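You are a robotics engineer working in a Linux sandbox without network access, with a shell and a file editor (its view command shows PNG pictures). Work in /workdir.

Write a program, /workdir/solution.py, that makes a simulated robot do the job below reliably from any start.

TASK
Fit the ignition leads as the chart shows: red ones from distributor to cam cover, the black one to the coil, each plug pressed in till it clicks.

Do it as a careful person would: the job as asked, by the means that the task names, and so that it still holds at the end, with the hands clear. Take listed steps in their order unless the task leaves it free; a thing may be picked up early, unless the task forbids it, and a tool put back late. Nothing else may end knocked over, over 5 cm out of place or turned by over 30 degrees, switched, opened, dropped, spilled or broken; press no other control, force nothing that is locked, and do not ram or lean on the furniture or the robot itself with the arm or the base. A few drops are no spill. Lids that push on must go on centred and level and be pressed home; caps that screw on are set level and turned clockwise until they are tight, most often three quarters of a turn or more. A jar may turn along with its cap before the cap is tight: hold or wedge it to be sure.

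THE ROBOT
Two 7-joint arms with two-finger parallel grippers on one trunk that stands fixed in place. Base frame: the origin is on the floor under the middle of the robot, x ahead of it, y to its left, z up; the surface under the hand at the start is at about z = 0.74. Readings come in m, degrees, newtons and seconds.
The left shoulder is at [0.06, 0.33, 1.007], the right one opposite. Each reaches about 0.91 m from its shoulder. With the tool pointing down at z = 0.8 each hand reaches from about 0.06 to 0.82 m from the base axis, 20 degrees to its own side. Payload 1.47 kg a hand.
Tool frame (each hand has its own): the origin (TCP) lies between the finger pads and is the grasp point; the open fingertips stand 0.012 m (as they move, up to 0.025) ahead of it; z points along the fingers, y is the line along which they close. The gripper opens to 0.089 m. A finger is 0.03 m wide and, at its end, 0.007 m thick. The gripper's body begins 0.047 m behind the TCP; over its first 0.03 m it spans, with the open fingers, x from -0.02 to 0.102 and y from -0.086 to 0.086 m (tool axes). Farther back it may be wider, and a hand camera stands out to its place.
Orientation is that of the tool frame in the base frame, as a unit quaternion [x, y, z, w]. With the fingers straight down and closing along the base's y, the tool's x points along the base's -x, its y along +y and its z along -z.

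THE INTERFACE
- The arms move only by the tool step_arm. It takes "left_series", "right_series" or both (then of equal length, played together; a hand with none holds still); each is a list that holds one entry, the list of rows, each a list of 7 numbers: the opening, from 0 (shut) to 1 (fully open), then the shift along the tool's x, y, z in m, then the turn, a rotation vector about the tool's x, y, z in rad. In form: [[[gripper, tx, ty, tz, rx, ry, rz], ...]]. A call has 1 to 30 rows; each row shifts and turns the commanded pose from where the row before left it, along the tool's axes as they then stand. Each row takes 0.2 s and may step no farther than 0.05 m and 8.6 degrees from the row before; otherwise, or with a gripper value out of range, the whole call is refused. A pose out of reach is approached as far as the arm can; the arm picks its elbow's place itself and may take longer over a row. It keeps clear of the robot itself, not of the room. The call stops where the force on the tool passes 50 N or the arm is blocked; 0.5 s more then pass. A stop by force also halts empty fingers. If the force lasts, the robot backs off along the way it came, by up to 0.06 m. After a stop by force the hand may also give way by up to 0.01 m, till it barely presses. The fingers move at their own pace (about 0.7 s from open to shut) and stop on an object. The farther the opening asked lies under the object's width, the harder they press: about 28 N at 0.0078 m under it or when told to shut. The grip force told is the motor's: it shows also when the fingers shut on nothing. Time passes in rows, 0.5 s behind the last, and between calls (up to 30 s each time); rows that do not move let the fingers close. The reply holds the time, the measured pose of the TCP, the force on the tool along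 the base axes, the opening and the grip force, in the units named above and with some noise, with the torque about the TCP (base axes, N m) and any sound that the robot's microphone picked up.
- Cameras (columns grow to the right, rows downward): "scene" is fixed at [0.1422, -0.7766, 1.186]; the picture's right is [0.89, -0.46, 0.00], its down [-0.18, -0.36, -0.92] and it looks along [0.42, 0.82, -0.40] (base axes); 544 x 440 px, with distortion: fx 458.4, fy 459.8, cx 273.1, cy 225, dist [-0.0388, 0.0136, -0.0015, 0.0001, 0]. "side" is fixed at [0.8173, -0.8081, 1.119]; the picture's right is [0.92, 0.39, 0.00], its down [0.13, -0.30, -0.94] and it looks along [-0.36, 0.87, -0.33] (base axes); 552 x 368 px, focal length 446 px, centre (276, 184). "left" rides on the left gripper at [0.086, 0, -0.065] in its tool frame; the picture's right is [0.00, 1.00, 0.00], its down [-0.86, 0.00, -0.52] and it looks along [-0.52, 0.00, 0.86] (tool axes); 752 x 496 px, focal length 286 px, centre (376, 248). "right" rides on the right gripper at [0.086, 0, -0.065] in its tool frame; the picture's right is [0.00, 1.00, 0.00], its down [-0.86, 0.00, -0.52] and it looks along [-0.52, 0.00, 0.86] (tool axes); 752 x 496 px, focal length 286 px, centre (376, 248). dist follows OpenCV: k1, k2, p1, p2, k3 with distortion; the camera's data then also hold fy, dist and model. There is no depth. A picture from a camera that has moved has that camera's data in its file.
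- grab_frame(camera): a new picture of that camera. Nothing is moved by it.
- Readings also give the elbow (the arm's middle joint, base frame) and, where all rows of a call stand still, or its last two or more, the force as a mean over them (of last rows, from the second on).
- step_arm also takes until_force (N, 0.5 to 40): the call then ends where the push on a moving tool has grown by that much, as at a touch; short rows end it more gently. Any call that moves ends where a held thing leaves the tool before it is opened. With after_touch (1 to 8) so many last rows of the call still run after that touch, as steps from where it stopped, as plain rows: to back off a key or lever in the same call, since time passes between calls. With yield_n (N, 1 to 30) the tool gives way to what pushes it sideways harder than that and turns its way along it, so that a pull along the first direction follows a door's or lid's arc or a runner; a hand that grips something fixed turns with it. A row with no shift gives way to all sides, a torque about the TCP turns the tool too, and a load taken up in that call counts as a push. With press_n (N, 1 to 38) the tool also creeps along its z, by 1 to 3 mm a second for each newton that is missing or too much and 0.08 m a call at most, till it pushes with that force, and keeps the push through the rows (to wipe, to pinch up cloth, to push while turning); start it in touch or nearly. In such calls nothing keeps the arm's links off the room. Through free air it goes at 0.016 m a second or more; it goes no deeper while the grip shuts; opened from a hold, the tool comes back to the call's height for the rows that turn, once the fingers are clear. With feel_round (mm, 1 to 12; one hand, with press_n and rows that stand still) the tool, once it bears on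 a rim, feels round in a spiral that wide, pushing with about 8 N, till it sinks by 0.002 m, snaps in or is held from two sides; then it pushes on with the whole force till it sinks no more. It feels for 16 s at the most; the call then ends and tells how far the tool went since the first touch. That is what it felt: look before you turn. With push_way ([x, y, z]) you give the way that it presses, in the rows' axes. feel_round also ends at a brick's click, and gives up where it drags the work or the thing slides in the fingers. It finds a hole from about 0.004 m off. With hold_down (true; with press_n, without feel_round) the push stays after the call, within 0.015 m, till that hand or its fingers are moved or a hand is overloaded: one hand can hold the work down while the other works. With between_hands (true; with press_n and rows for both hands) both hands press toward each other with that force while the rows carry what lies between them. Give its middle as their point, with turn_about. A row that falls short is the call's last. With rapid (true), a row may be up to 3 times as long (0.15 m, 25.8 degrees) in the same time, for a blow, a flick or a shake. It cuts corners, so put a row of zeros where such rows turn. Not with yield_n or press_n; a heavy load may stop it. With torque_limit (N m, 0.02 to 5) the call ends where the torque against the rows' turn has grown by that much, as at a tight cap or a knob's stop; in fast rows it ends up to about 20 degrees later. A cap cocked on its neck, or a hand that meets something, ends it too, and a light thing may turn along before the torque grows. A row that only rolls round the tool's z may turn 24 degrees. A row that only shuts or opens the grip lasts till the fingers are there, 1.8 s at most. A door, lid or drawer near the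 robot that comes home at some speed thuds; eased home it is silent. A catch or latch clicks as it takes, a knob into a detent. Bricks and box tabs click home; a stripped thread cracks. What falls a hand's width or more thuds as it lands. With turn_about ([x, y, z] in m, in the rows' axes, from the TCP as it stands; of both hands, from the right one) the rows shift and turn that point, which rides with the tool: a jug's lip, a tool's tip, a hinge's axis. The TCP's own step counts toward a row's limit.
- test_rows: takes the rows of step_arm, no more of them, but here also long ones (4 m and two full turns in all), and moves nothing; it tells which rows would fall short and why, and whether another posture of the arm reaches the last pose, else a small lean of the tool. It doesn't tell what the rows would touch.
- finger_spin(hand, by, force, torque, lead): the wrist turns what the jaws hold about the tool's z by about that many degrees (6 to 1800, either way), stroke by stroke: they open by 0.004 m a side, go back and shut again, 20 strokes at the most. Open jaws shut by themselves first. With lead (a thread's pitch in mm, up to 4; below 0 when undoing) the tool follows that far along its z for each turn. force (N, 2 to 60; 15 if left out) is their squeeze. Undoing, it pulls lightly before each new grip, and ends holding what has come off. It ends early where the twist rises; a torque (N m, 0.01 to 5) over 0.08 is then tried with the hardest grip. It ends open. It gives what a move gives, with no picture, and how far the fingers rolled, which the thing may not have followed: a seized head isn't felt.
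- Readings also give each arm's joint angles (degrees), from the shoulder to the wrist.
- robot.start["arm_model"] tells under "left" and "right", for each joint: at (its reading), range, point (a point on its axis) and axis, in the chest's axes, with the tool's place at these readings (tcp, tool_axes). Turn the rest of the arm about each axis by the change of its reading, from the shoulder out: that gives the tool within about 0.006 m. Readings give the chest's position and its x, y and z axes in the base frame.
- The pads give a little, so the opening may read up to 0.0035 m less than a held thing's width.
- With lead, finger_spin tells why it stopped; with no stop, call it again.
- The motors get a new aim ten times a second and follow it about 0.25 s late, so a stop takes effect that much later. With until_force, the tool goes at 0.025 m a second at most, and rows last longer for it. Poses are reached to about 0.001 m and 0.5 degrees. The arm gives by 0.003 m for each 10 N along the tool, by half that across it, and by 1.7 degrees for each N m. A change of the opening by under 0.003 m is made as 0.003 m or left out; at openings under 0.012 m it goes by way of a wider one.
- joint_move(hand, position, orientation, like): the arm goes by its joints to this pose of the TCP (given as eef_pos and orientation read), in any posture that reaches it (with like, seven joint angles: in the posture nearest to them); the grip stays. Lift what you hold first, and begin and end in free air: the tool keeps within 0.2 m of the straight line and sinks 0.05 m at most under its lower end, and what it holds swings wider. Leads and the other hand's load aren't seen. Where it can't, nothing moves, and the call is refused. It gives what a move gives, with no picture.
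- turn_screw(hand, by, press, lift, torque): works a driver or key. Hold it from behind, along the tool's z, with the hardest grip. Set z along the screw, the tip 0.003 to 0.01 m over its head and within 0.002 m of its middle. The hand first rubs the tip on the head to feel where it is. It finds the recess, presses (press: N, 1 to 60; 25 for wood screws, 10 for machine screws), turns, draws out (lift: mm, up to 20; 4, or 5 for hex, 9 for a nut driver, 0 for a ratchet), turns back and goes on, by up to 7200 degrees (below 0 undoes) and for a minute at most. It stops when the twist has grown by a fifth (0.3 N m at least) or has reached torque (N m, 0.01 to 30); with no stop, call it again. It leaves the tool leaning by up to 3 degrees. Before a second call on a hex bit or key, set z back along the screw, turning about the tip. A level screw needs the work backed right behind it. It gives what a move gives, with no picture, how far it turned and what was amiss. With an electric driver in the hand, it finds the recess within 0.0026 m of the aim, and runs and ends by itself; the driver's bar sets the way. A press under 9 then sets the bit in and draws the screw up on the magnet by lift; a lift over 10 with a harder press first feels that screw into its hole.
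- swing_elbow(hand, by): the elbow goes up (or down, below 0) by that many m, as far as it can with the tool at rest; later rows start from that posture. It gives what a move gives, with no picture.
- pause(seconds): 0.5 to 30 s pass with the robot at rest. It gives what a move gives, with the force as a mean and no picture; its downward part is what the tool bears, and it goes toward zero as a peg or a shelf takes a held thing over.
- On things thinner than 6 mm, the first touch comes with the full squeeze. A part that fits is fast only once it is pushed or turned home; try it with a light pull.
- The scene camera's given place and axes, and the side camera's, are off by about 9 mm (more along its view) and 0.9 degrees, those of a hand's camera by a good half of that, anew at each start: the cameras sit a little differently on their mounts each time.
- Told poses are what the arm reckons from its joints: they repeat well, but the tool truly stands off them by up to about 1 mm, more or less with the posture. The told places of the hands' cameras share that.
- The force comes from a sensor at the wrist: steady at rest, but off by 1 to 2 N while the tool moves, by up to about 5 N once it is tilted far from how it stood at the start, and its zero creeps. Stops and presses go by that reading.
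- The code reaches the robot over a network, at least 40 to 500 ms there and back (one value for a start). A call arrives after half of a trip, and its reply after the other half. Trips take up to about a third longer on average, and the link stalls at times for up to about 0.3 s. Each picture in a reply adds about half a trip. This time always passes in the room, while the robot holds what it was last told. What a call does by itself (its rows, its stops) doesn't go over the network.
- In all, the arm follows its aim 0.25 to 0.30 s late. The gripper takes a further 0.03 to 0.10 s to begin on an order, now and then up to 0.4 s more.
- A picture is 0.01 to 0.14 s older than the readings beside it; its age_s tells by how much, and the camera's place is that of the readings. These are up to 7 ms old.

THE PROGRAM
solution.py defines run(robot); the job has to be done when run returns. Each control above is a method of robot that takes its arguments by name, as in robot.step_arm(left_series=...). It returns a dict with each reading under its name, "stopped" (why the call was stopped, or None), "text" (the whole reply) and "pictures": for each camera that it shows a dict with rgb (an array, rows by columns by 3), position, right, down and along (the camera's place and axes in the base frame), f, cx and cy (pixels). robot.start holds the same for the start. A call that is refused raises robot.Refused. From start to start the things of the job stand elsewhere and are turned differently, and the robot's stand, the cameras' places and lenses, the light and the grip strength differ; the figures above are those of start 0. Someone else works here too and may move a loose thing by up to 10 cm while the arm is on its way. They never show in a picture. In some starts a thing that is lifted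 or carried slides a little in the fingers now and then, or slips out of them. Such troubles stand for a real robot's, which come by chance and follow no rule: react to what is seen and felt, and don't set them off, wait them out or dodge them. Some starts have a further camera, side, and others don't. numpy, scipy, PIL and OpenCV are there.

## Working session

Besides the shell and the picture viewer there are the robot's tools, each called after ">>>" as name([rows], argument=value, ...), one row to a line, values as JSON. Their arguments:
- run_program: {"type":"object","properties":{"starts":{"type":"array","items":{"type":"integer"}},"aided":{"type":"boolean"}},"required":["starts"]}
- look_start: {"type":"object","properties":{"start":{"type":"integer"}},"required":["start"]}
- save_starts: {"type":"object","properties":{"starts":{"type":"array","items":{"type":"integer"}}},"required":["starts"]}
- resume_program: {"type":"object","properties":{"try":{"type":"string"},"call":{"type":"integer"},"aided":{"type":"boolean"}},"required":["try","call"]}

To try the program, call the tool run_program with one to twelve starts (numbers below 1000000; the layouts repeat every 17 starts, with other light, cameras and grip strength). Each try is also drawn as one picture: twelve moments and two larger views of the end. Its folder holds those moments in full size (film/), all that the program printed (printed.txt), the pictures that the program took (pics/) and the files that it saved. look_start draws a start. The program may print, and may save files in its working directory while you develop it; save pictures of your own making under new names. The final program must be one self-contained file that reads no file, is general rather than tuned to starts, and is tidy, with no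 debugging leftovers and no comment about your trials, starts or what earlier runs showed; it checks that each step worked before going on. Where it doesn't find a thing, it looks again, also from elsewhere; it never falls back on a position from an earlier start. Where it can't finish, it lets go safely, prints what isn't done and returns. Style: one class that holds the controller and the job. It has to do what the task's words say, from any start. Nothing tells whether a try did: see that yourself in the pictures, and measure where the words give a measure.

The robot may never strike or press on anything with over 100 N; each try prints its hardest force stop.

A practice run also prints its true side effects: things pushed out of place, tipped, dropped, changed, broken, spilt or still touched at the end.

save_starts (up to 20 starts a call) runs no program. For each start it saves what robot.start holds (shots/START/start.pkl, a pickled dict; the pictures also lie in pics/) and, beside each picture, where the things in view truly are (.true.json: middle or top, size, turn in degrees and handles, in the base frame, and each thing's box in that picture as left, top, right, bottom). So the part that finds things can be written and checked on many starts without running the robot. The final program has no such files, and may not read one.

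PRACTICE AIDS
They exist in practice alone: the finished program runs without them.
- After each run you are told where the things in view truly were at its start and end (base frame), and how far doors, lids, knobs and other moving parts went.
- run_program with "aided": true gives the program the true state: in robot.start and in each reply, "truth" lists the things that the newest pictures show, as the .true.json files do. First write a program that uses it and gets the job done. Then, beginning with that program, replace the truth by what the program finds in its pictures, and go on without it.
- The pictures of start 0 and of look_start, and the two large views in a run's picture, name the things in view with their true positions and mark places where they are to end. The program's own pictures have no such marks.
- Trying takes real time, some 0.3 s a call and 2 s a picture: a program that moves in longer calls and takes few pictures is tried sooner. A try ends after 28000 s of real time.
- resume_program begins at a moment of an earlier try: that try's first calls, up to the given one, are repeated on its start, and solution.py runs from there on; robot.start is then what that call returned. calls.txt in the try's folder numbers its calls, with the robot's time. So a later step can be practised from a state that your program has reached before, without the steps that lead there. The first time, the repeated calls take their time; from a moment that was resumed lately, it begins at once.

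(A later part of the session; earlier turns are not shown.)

>>> run_program(starts=[2052,2053,2054,2055,2056,2057,2058,2059,2060,2061,2062,2063])

```text
start 2052: the program ran to its end; ended at 1243 s after 891 calls; force stops 0; side effects: none; picture: runs/036_start2052/film.png
truly, at the start (base frame, m): red ignition lead middle [0.564, -0.073, 0.744]; red plug middle [0.508, 0.224, 0.748], turned 8.0 degrees; red plug middle [0.625, -0.37, 0.748], turned -1.0 degrees; red ignition lead middle [0.571, 0.09, 0.746]; red plug middle [0.568, 0.391, 0.748], turned -175.0 degrees; red plug middle [0.521, -0.207, 0.749], turned -92.0 degrees; red ignition lead middle [0.666, -0.026, 0.744]; red plug middle [0.67, 0.276, 0.748], turned -11.0 degrees; red plug middle [0.662, -0.33, 0.748], turned -5.0 degrees; red ignition lead middle [0.606, -0.025, 0.746]; red plug middle [0.627, 0.276, 0.748], turned -3.0 degrees; red plug middle [0.531, -0.315, 0.748], turned 164.0 degrees; black ignition lead middle [0.688, -0.028, 0.744]; black plug middle [0.681, 0.144, 0.748], turned -13.0 degrees; black plug middle [0.708, -0.2, 0.748], turned -164.0 degrees; ignition chart middle [0.811, 0.104, 0.904], turned -97.0 degrees
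truly, at the end (base frame, m): red ignition lead middle [0.407, 0.044, 0.989]; red plug middle [0.428, 0.21, 0.851], turned -166.0 degrees; red plug middle [0.398, -0.127, 0.851], turned -15.0 degrees; red ignition lead middle [0.427, 0.023, 1.002]; red plug middle [0.428, 0.13, 0.851], turned -164.0 degrees; red plug middle [0.442, -0.083, 0.851], turned -16.0 degrees; red ignition lead middle [0.406, 0.103, 0.98]; red plug middle [0.428, 0.29, 0.851], turned -163.0 degrees; red plug middle [0.398, -0.083, 0.851], turned -17.0 degrees; red ignition lead middle [0.432, -0.044, 1.005]; red plug middle [0.428, 0.05, 0.851], turned -164.0 degrees; red plug middle [0.442, -0.127, 0.851], turned -22.0 degrees; black ignition lead middle [0.415, -0.174, 0.941]; black plug middle [0.42, -0.105, 0.851], turned -149.0 degrees; black plug middle [0.42, -0.245, 0.851], turned -45.0 degrees; ignition chart middle [0.811, 0.104, 0.904], turned -97.0 degrees
All five leads are fitted.

start 2053: the program ran to its end; ended at 1301 s after 813 calls; force stops 0; side effects: none; picture: runs/036_start2053/film.png
truly, at the start (base frame, m): red ignition lead middle [0.481, -0.011, 0.745]; red plug middle [0.464, 0.291, 0.749], turned -89.0 degrees; red plug middle [0.522, -0.311, 0.749], turned -72.0 degrees; red ignition lead middle [0.501, 0.084, 0.744]; red plug middle [0.483, 0.387, 0.748], turned -178.0 degrees; red plug middle [0.518, -0.218, 0.748], turned 3.0 degrees; red ignition lead middle [0.472, 0.189, 0.748]; red plug middle [0.471, 0.489, 0.748], turned -178.0 degrees; red plug middle [0.425, -0.108, 0.748], turned -16.0 degrees; red ignition lead middle [0.625, 0.021, 0.744]; red plug middle [0.582, 0.321, 0.748], turned -172.0 degrees; red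 plug middle [0.678, -0.277, 0.748], turned 6.0 degrees; black ignition lead middle [0.634, 0.025, 0.748]; black plug middle [0.616, 0.196, 0.748], turned 8.0 degrees; black plug middle [0.633, -0.148, 0.749], turned -177.0 degrees; ignition chart middle [0.736, 0.194, 0.904], turned -90.0 degrees
truly, at the end (base frame, m): red ignition lead middle [0.385, 0.006, 1.005]; red plug middle [0.377, 0.1, 0.851], turned 7.0 degrees; red plug middle [0.391, -0.077, 0.851], turned 172.0 degrees; red ignition lead middle [0.376, 0.075, 1.002]; red plug middle [0.378, 0.18, 0.851], turned -166.0 degrees; red plug middle [0.392, -0.033, 0.851], turned -11.0 degrees; red ignition lead middle [0.354, 0.091, 0.988]; red plug middle [0.378, 0.26, 0.851], turned -165.0 degrees; red plug middle [0.348, -0.077, 0.851], turned -17.0 degrees; red ignition lead middle [0.355, 0.154, 0.981]; red plug middle [0.378, 0.34, 0.851], turned -165.0 degrees; red plug middle [0.348, -0.033, 0.851], turned -19.0 degrees; black ignition lead middle [0.366, -0.124, 0.941]; black plug middle [0.37, -0.055, 0.851], turned -138.0 degrees; black plug middle [0.37, -0.195, 0.851], turned -46.0 degrees; ignition chart middle [0.736, 0.194, 0.904], turned -90.0 degrees
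All five leads are fitted.

start 2054: the program ran to its end; ended at 1048 s after 872 calls; force stops 0; side effects: none; picture: runs/036_start2054/film.png
truly, at the start (base frame, m): red ignition lead middle [0.457, -0.073, 0.744]; red plug middle [0.42, 0.227, 0.748], turned 5.0 degrees; red plug middle [0.493, -0.374, 0.748], turned -168.0 degrees; red ignition lead middle [0.399, 0.096, 0.744]; red plug middle [0.386, 0.399, 0.748], turned -172.0 degrees; red plug middle [0.403, -0.207, 0.748], turned -178.0 degrees; red ignition lead middle [0.597, -0.066, 0.744]; red plug middle [0.56, 0.232, 0.748], turned 14.0 degrees; red plug middle [0.589, -0.367, 0.748], turned 177.0 degrees; red ignition lead middle [0.558, 0.079, 0.75]; red plug middle [0.508, 0.375, 0.748], turned 178.0 degrees; red plug middle [0.65, -0.209, 0.749], turned -31.0 degrees; black ignition lead middle [0.534, -0.119, 0.749]; black plug middle [0.645, 0.013, 0.749], turned -40.0 degrees; black plug middle [0.41, -0.239, 0.748], turned 132.0 degrees; ignition chart middle [0.741, 0.055, 0.904], turned -96.0 degrees
truly, at the end (base frame, m): red ignition lead middle [0.328, 0.027, 1.004]; red plug middle [0.328, 0.13, 0.851], turned -163.0 degrees; red plug middle [0.342, -0.083, 0.851], turned -17.0 degrees; red ignition lead middle [0.334, -0.036, 1.004]; red plug middle [0.328, 0.05, 0.851], turned -166.0 degrees; red plug middle [0.342, -0.127, 0.851], turned -14.0 degrees; red ignition lead middle [0.307, 0.041, 0.988]; red plug middle [0.328, 0.21, 0.851], turned -171.0 degrees; red plug middle [0.298, -0.127, 0.851], turned -18.0 degrees; red ignition lead middle [0.311, 0.104, 0.981]; red plug middle [0.327, 0.29, 0.851], turned 5.0 degrees; red plug middle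 [0.298, -0.083, 0.851], turned 171.0 degrees; black ignition lead middle [0.318, -0.174, 0.941]; black plug middle [0.321, -0.105, 0.851], turned -139.0 degrees; black plug middle [0.32, -0.245, 0.851], turned -46.0 degrees; ignition chart middle [0.741, 0.055, 0.904], turned -96.0 degrees
All five leads are fitted.

start 2055: the program ran to its end; ended at 1072 s after 820 calls; force stops 0; side effects: none; picture: runs/036_start2055/film.png
truly, at the start (base frame, m): red ignition lead middle [0.529, 0.111, 0.744]; red plug middle [0.535, 0.414, 0.748], turned 4.0 degrees; red plug middle [0.504, -0.19, 0.748], turned 174.0 degrees; red ignition lead middle [0.497, 0.183, 0.744]; red plug middle [0.519, 0.485, 0.748], turned 166.0 degrees; red plug middle [0.486, -0.12, 0.748], turned -1.0 degrees; red ignition lead middle [0.686, -0.005, 0.744]; red plug middle [0.637, 0.293, 0.748], turned 8.0 degrees; red plug middle [0.719, -0.306, 0.748], turned -173.0 degrees; red ignition lead middle [0.604, 0.065, 0.744]; red plug middle [0.628, 0.367, 0.748], turned -170.0 degrees; red plug middle [0.58, -0.237, 0.748], turned -146.0 degrees; black ignition lead middle [0.669, 0.047, 0.748]; black plug middle [0.696, 0.218, 0.748], turned -14.0 degrees; black plug middle [0.648, -0.125, 0.748], turned 177.0 degrees
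truly, at the end (base frame, m): red ignition lead middle [0.431, 0.016, 1.006]; red plug middle [0.428, 0.1, 0.851], turned -164.0 degrees; red plug middle [0.442, -0.077, 0.851], turned -16.0 degrees; red ignition lead middle [0.408, 0.093, 0.988]; red plug middle [0.428, 0.26, 0.851], turned -163.0 degrees; red plug middle [0.398, -0.077, 0.851], turned -20.0 degrees; red ignition lead middle [0.406, 0.153, 0.98]; red plug middle [0.428, 0.34, 0.851], turned -166.0 degrees; red plug middle [0.398, -0.033, 0.851], turned -15.0 degrees; red ignition lead middle [0.426, 0.068, 1.003]; red plug middle [0.442, -0.033, 0.851], turned -20.0 degrees; black ignition lead middle [0.414, -0.125, 0.941]; black plug middle [0.419, -0.055, 0.851], turned -149.0 degrees; black plug middle [0.42, -0.195, 0.851], turned -44.0 degrees; ignition chart middle [0.84, -0.038, 0.904], turned -76.0 degrees
All five leads are fitted.

start 2056: the program ran to its end; ended at 1332 s after 950 calls; force stops 0; side effects: none; picture: runs/036_start2056/film.png
truly, at the start (base frame, m): red ignition lead middle [0.551, -0.049, 0.746]; red plug middle [0.546, -0.351, 0.748], turned 175.0 degrees; red ignition lead middle [0.543, 0.025, 0.749]; red plug middle [0.562, 0.327, 0.749], turned -13.0 degrees; red plug middle [0.528, -0.278, 0.748], turned 179.0 degrees; red ignition lead middle [0.619, -0.071, 0.744]; red plug middle [0.599, 0.23, 0.748], turned -169.0 degrees; red plug middle [0.604, -0.373, 0.748], turned 177.0 degrees; red ignition lead middle [0.658, 0.08, 0.744]; red plug middle [0.637, 0.382, 0.748], turned -169.0 degrees; red plug middle [0.674, -0.222, 0.748], turned -174.0 degrees; black ignition lead middle [0.703, -0.151, 0.744]; black plug middle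 [0.715, 0.022, 0.748], turned -174.0 degrees; black plug middle [0.693, -0.324, 0.748], turned -158.0 degrees
truly, at the end (base frame, m): red ignition lead middle [0.478, -0.034, 1.006]; red plug middle [0.478, 0.05, 0.851], turned -166.0 degrees; red plug middle [0.491, -0.127, 0.851], turned -17.0 degrees; red ignition lead middle [0.473, 0.027, 1.002]; red plug middle [0.478, 0.13, 0.851], turned -168.0 degrees; red plug middle [0.492, -0.083, 0.851], turned -14.0 degrees; red ignition lead middle [0.454, 0.041, 0.988]; red plug middle [0.478, 0.21, 0.851], turned -162.0 degrees; red plug middle [0.448, -0.127, 0.851], turned -20.0 degrees; red ignition lead middle [0.455, 0.103, 0.981]; red plug middle [0.478, 0.29, 0.851], turned -165.0 degrees; red plug middle [0.448, -0.083, 0.851], turned -18.0 degrees; black ignition lead middle [0.465, -0.174, 0.941]; black plug middle [0.47, -0.105, 0.851], turned -150.0 degrees; black plug middle [0.47, -0.245, 0.851], turned -46.0 degrees; ignition chart middle [0.908, 0.032, 0.904], turned -102.0 degrees
All five leads are fitted.

start 2057: the program ran to its end; ended at 1073 s after 813 calls; force stops 0; side effects: none; picture: runs/036_start2057/film.png
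truly, at the start (base frame, m): red ignition lead middle [0.649, -0.081, 0.755]; red plug middle [0.743, 0.207, 0.749], turned 164.0 degrees; red plug middle [0.575, -0.374, 0.748], turned -12.0 degrees; red ignition lead middle [0.547, 0.122, 0.744]; red plug middle [0.521, 0.423, 0.748], turned -2.0 degrees; red plug middle [0.572, -0.181, 0.748], turned 2.0 degrees; red ignition lead middle [0.532, 0.038, 0.744]; red plug middle [0.501, 0.339, 0.748], turned -141.0 degrees; red plug middle [0.562, -0.264, 0.748], turned -2.0 degrees; red ignition lead middle [0.634, 0.026, 0.744]; red plug middle [0.642, 0.329, 0.748], turned 175.0 degrees; red plug middle [0.632, -0.277, 0.748], turned 0.0 degrees; black ignition lead middle [0.705, -0.1, 0.744]; black plug middle [0.688, 0.072, 0.748], turned -174.0 degrees; black plug middle [0.724, -0.272, 0.748], turned 4.0 degrees
truly, at the end (base frame, m): red ignition lead middle [0.425, 0.025, 1.003]; red plug middle [0.428, 0.13, 0.851], turned -165.0 degrees; red plug middle [0.442, -0.083, 0.851], turned -7.0 degrees; red ignition lead middle [0.406, 0.042, 0.988]; red plug middle [0.428, 0.21, 0.851], turned -165.0 degrees; red plug middle [0.398, -0.127, 0.851], turned -14.0 degrees; red ignition lead middle [0.429, -0.042, 1.004]; red plug middle [0.428, 0.05, 0.851], turned -166.0 degrees; red plug middle [0.441, -0.127, 0.851], turned -16.0 degrees; red ignition lead middle [0.406, 0.103, 0.981]; red plug middle [0.428, 0.29, 0.851], turned -164.0 degrees; red plug middle [0.398, -0.083, 0.851], turned -18.0 degrees; black ignition lead middle [0.42, -0.175, 0.94]; black plug middle [0.42, -0.105, 0.851], turned 106.0 degrees; black plug middle [0.42, -0.245, 0.851], turned 61.0 degrees
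All five leads are fitted.

start 2058: the program ran to its end; ended at 1235 s after 882 calls; force stops 0; side effects: none; picture: runs/036_start2058/film.png
truly, at the start (base frame, m): red ignition lead middle [0.471, -0.025, 0.748]; red plug middle [0.469, 0.276, 0.748], turned 1.0 degrees; red plug middle [0.483, -0.328, 0.748], turned -175.0 degrees; red ignition lead middle [0.472, 0.099, 0.748]; red plug middle [0.528, 0.395, 0.748], turned 166.0 degrees; red plug middle [0.436, -0.202, 0.748], turned -10.0 degrees; red ignition lead middle [0.547, -0.045, 0.744]; red plug middle [0.562, 0.258, 0.748], turned -158.0 degrees; red plug middle [0.531, -0.348, 0.748], turned -10.0 degrees; red ignition lead middle [0.654, 0.031, 0.745]; red plug middle [0.653, 0.334, 0.748], turned 0.0 degrees; red plug middle [0.644, -0.272, 0.748], turned 176.0 degrees; black ignition lead middle [0.616, -0.05, 0.744]; black plug middle [0.628, 0.123, 0.748], turned -166.0 degrees; black plug middle [0.605, -0.223, 0.748], turned -159.0 degrees
truly, at the end (base frame, m): red ignition lead middle [0.381, -0.035, 1.006]; red plug middle [0.378, 0.05, 0.851], turned -164.0 degrees; red plug middle [0.391, -0.127, 0.851], turned -18.0 degrees; red ignition lead middle [0.375, 0.026, 1.003]; red plug middle [0.378, 0.13, 0.851], turned -164.0 degrees; red plug middle [0.391, -0.083, 0.851], turned -19.0 degrees; red ignition lead middle [0.355, 0.04, 0.988]; red plug middle [0.378, 0.21, 0.851], turned -164.0 degrees; red plug middle [0.348, -0.127, 0.851], turned -18.0 degrees; red ignition lead middle [0.355, 0.103, 0.981]; red plug middle [0.378, 0.29, 0.851], turned -165.0 degrees; red plug middle [0.348, -0.083, 0.851], turned -17.0 degrees; black ignition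 lead middle [0.365, -0.174, 0.941]; black plug middle [0.37, -0.105, 0.851], turned -151.0 degrees; black plug middle [0.369, -0.245, 0.851], turned -46.0 degrees; ignition chart middle [0.747, -0.017, 0.904], turned -94.0 degrees
All five leads are fitted.

start 2059: the program ran to its end; ended at 1438 s after 904 calls; force stops 0; side effects: none; picture: runs/036_start2059/film.png
truly, at the start (base frame, m): red ignition lead middle [0.634, -0.002, 0.749]; red plug middle [0.78, 0.258, 0.753], turned -104.0 degrees; red plug middle [0.576, -0.29, 0.748], turned -174.0 degrees; red ignition lead middle [0.55, 0.135, 0.744]; red plug middle [0.555, 0.436, 0.748], turned -173.0 degrees; red plug middle [0.521, -0.166, 0.748], turned 177.0 degrees; red ignition lead middle [0.738, -0.083, 0.749]; red plug middle [0.735, 0.215, 0.749], turned 6.0 degrees; red plug middle [0.809, -0.375, 0.749], turned -142.0 degrees; red ignition lead middle [0.694, 0.143, 0.744]; red plug middle [0.711, 0.442, 0.748], turned -174.0 degrees; red plug middle [0.663, -0.157, 0.748], turned -179.0 degrees; black ignition lead middle [0.76, -0.033, 0.745]; black plug middle [0.725, 0.136, 0.748], turned -168.0 degrees; black plug middle [0.799, -0.202, 0.748], turned 10.0 degrees
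truly, at the end (base frame, m): red ignition lead middle [0.477, 0.016, 1.006]; red plug middle [0.478, 0.1, 0.851], turned -179.0 degrees; red plug middle [0.491, -0.077, 0.851], turned 0.0 degrees; red ignition lead middle [0.456, 0.093, 0.988]; red plug middle [0.478, 0.26, 0.851], turned -165.0 degrees; red plug middle [0.448, -0.077, 0.851], turned -16.0 degrees; red ignition lead middle [0.455, 0.153, 0.981]; red plug middle [0.478, 0.34, 0.851], turned -166.0 degrees; red plug middle [0.448, -0.033, 0.851], turned -15.0 degrees; red ignition lead middle [0.474, 0.069, 1.003]; red plug middle [0.478, 0.181, 0.851], turned -166.0 degrees; red plug middle [0.492, -0.033, 0.851], turned -27.0 degrees; black ignition lead middle [0.466, -0.125, 0.941]; black plug middle [0.47, -0.055, 0.851], turned -150.0 degrees; black plug middle [0.47, -0.195, 0.851], turned -29.0 degrees; ignition chart middle [0.899, 0.104, 0.904], turned -78.0 degrees
All five leads are fitted.

start 2060: the program ran to its end; ended at 969 s after 833 calls; force stops 0; side effects: none; picture: runs/036_start2060/film.png
truly, at the start (base frame, m): red ignition lead middle [0.517, -0.016, 0.747]; red plug middle [0.63, 0.254, 0.759], turned 38.0 degrees; red plug middle [0.517, -0.311, 0.748], turned -166.0 degrees; red ignition lead middle [0.641, -0.048, 0.748]; red plug middle [0.657, 0.254, 0.749], turned -14.0 degrees; red plug middle [0.602, -0.348, 0.748], turned 173.0 degrees; red ignition lead middle [0.529, 0.109, 0.744]; red plug middle [0.536, 0.411, 0.748], turned -7.0 degrees; red plug middle [0.501, -0.191, 0.748], turned -13.0 degrees; red ignition lead middle [0.636, -0.012, 0.744]; red plug middle [0.631, 0.29, 0.748], turned 176.0 degrees; red plug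 middle [0.67, -0.313, 0.748], turned 7.0 degrees; black ignition lead middle [0.684, -0.013, 0.744]; black plug middle [0.679, 0.16, 0.748], turned -19.0 degrees; black plug middle [0.708, -0.184, 0.748], turned -158.0 degrees; ignition chart middle [0.803, -0.039, 0.904], turned -85.0 degrees
truly, at the end (base frame, m): red ignition lead middle [0.436, -0.034, 1.006]; red plug middle [0.428, 0.05, 0.851], turned -163.0 degrees; red plug middle [0.442, -0.127, 0.851], turned -18.0 degrees; red ignition lead middle [0.415, 0.041, 0.989]; red plug middle [0.428, 0.21, 0.851], turned 10.0 degrees; red plug middle [0.398, -0.127, 0.851], turned 169.0 degrees; red ignition lead middle [0.429, 0.019, 1.002]; red plug middle [0.442, -0.083, 0.851], turned -20.0 degrees; red ignition lead middle [0.408, 0.103, 0.981]; red plug middle [0.428, 0.29, 0.851], turned -163.0 degrees; red plug middle [0.398, -0.083, 0.851], turned -22.0 degrees; black ignition lead middle [0.417, -0.174, 0.941]; black plug middle [0.42, -0.105, 0.851], turned -153.0 degrees; black plug middle [0.42, -0.245, 0.851], turned -43.0 degrees; ignition chart middle [0.803, -0.039, 0.904], turned -85.0 degrees
All five leads are fitted.

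start 2061: the program ran to its end; ended at 1130 s after 877 calls; force stops 0; side effects: none; picture: runs/036_start2061/film.png
truly, at the start (base frame, m): red ignition lead middle [0.512, 0.058, 0.744]; red plug middle [0.503, 0.361, 0.748], turned -2.0 degrees; red plug middle [0.521, -0.245, 0.748], turned -1.0 degrees; red ignition lead middle [0.556, 0.089, 0.744]; red plug middle [0.538, 0.391, 0.748], turned -4.0 degrees; red plug middle [0.572, -0.214, 0.748], turned 0.0 degrees; red ignition lead middle [0.633, -0.027, 0.746]; red plug middle [0.752, 0.247, 0.748], turned 155.0 degrees; red plug middle [0.575, -0.323, 0.748], turned -8.0 degrees; red ignition lead middle [0.676, 0.051, 0.744]; red plug middle [0.639, 0.35, 0.748], turned -167.0 degrees; red plug middle [0.702, -0.25, 0.748], turned -173.0 degrees; black ignition lead middle [0.735, -0.108, 0.748]; black plug middle [0.695, 0.06, 0.748], turned -167.0 degrees; black plug middle [0.792, -0.271, 0.748], turned 20.0 degrees
truly, at the end (base frame, m): red ignition lead middle [0.429, -0.034, 1.006]; red plug middle [0.427, 0.05, 0.851], turned -164.0 degrees; red plug middle [0.441, -0.127, 0.851], turned -17.0 degrees; red ignition lead middle [0.406, 0.043, 0.988]; red plug middle [0.428, 0.21, 0.852], turned -163.0 degrees; red plug middle [0.398, -0.127, 0.851], turned -18.0 degrees; red ignition lead middle [0.423, 0.021, 1.002]; red plug middle [0.428, 0.131, 0.851], turned -165.0 degrees; red plug middle [0.442, -0.083, 0.851], turned -28.0 degrees; red ignition lead middle [0.405, 0.103, 0.981]; red plug middle [0.428, 0.29, 0.851], turned -165.0 degrees; red plug middle [0.398, -0.083, 0.851], turned -18.0 degrees; black ignition lead middle [0.414, -0.174,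 0.941]; black plug middle [0.419, -0.105, 0.851], turned -147.0 degrees; black plug middle [0.42, -0.244, 0.851], turned -49.0 degrees; ignition chart middle [0.824, 0.011, 0.904], turned -100.0 degrees
All five leads are fitted.

start 2062: the program ran to its end; ended at 1340 s after 950 calls; force stops 0; side effects: none; picture: runs/036_start2062/film.png
truly, at the start (base frame, m): red ignition lead middle [0.563, 0.075, 0.744]; red plug middle [0.556, 0.378, 0.748], turned -2.0 degrees; red plug middle [0.57, -0.228, 0.748], turned -1.0 degrees; red ignition lead middle [0.657, -0.069, 0.748]; red plug middle [0.698, 0.229, 0.748], turned 171.0 degrees; red plug middle [0.61, -0.368, 0.748], turned 175.0 degrees; red ignition lead middle [0.671, -0.036, 0.744]; red plug middle [0.628, 0.263, 0.748], turned 0.0 degrees; red plug middle [0.727, -0.334, 0.748], turned 6.0 degrees; red ignition lead middle [0.686, 0.115, 0.747]; red plug middle [0.684, 0.414, 0.748], turned 11.0 degrees; red plug middle [0.656, -0.185, 0.748], turned -175.0 degrees; black ignition lead middle [0.739, -0.072, 0.744]; black plug middle [0.714, 0.099, 0.748], turned -146.0 degrees; black plug middle [0.765, -0.243, 0.748], turned -156.0 degrees
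truly, at the end (base frame, m): red ignition lead middle [0.479, -0.034, 1.006]; red plug middle [0.478, 0.05, 0.851], turned -164.0 degrees; red plug middle [0.491, -0.127, 0.851], turned -13.0 degrees; red ignition lead middle [0.459, 0.043, 0.987]; red plug middle [0.478, 0.21, 0.851], turned -168.0 degrees; red plug middle [0.448, -0.127, 0.851], turned -15.0 degrees; red ignition lead middle [0.453, 0.103, 0.98]; red plug middle [0.478, 0.29, 0.851], turned -166.0 degrees; red plug middle [0.448, -0.083, 0.851], turned -20.0 degrees; red ignition lead middle [0.474, 0.02, 1.003]; red plug middle [0.478, 0.131, 0.851], turned -163.0 degrees; red plug middle [0.492, -0.083, 0.851], turned -22.0 degrees; black ignition lead middle [0.466, -0.175, 0.941]; black plug middle [0.47, -0.105, 0.851], turned -151.0 degrees; black plug middle [0.47, -0.245, 0.851], turned -43.0 degrees; ignition chart middle [0.857, 0.102, 0.904], turned -84.0 degrees
All five leads are fitted.

start 2063: the program ran to its end; ended at 1569 s after 976 calls; force stops 0; side effects: none; picture: runs/036_start2063/film.png
truly, at the start (base frame, m): red ignition lead middle [0.54, -0.087, 0.746]; red plug middle [0.561, 0.213, 0.748], turned -177.0 degrees; red plug middle [0.486, -0.384, 0.748], turned -14.0 degrees; red ignition lead middle [0.555, 0.016, 0.749]; red plug middle [0.549, 0.317, 0.748], turned -6.0 degrees; red plug middle [0.546, -0.285, 0.748], turned -6.0 degrees; red ignition lead middle [0.571, 0.134, 0.751]; red plug middle [0.591, 0.435, 0.748], turned -5.0 degrees; red plug middle [0.585, -0.166, 0.749], turned -166.0 degrees; red ignition lead middle [0.783, -0.042, 0.745]; red plug middle [0.814, 0.259, 0.748], turned -7.0 degrees; red plug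 middle [0.753, -0.344, 0.748], turned 175.0 degrees; black ignition lead middle [0.722, -0.09, 0.744]; black plug middle [0.753, 0.08, 0.748], turned 180.0 degrees; black plug middle [0.691, -0.261, 0.748], turned -165.0 degrees
truly, at the end (base frame, m): red ignition lead middle [0.482, -0.033, 1.006]; red plug middle [0.478, 0.05, 0.851], turned -163.0 degrees; red plug middle [0.491, -0.127, 0.851], turned -7.0 degrees; red ignition lead middle [0.459, 0.041, 0.988]; red plug middle [0.478, 0.21, 0.851], turned 18.0 degrees; red plug middle [0.448, -0.127, 0.851], turned 161.0 degrees; red ignition lead middle [0.475, 0.02, 1.001]; red plug middle [0.478, 0.13, 0.851], turned -163.0 degrees; red plug middle [0.492, -0.083, 0.851], turned -24.0 degrees; red ignition lead middle [0.456, 0.103, 0.981]; red plug middle [0.478, 0.29, 0.851], turned -164.0 degrees; red plug middle [0.448, -0.083, 0.851], turned -19.0 degrees; black ignition lead middle [0.464, -0.173, 0.942]; black plug middle [0.47, -0.105, 0.851], turned -151.0 degrees; black plug middle [0.47, -0.245, 0.852], turned -40.0 degrees
All five leads are fitted.
```

```bash
cd /workdir; md5sum solution.py runs/036_start2063/solution.py; python3 - <<'E'
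import glob,cv2,numpy as np
ims=[]
for s in (2055,2060):
    p=sorted(glob.glob(f'runs/036_start{s}/pics/*left*.png'), key=lambda p:int(p.split('/')[-1].split('_')[0]))
    im=cv2.resize(cv2.imread(p[-2])[250:496,300:752],None,fx=1.6,fy=1.6); cv2.putText(im,str(s),(10,30),0,1,(0,255,255),2); ims.append(im)
cv2.imwrite('v/a.png',np.hstack(ims))
E
cat runs/036_start*/printed.txt | sort | uniq -c; cat runs/036_start*/calls.txt | sed 's/^[0-9]* [0-9.]* s //' | cut -c1-100 | sort | uniq -c | sort -rn | head; ls runs/036_start2063 runs/036_start2063/pics | head -14
```

```text
f919fb588ac2818a38a731e00d856053  solution.py
f919fb588ac2818a38a731e00d856053  runs/036_start2063/solution.py
     12 All five leads are fitted.
   7767 step_arm
   2010 grab_frame
    804 joint_move
runs/036_start2063:
calls.txt
film
film.png
pics
printed.txt
solution.py

runs/036_start2063/pics:
000_left.json
000_left.png
000_right.json
000_right.png
000_scene.json
```

View /workdir/v/a.png

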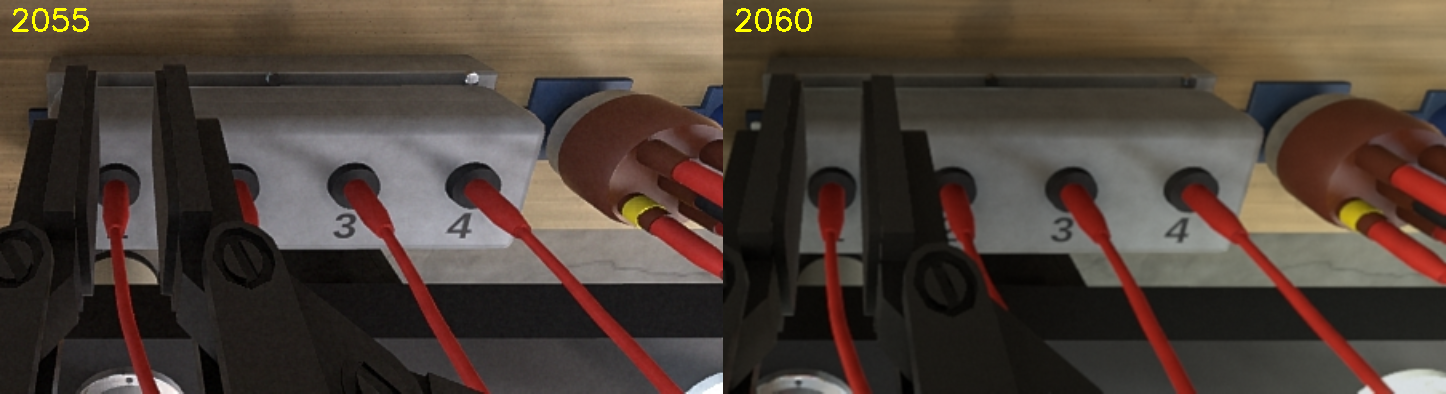

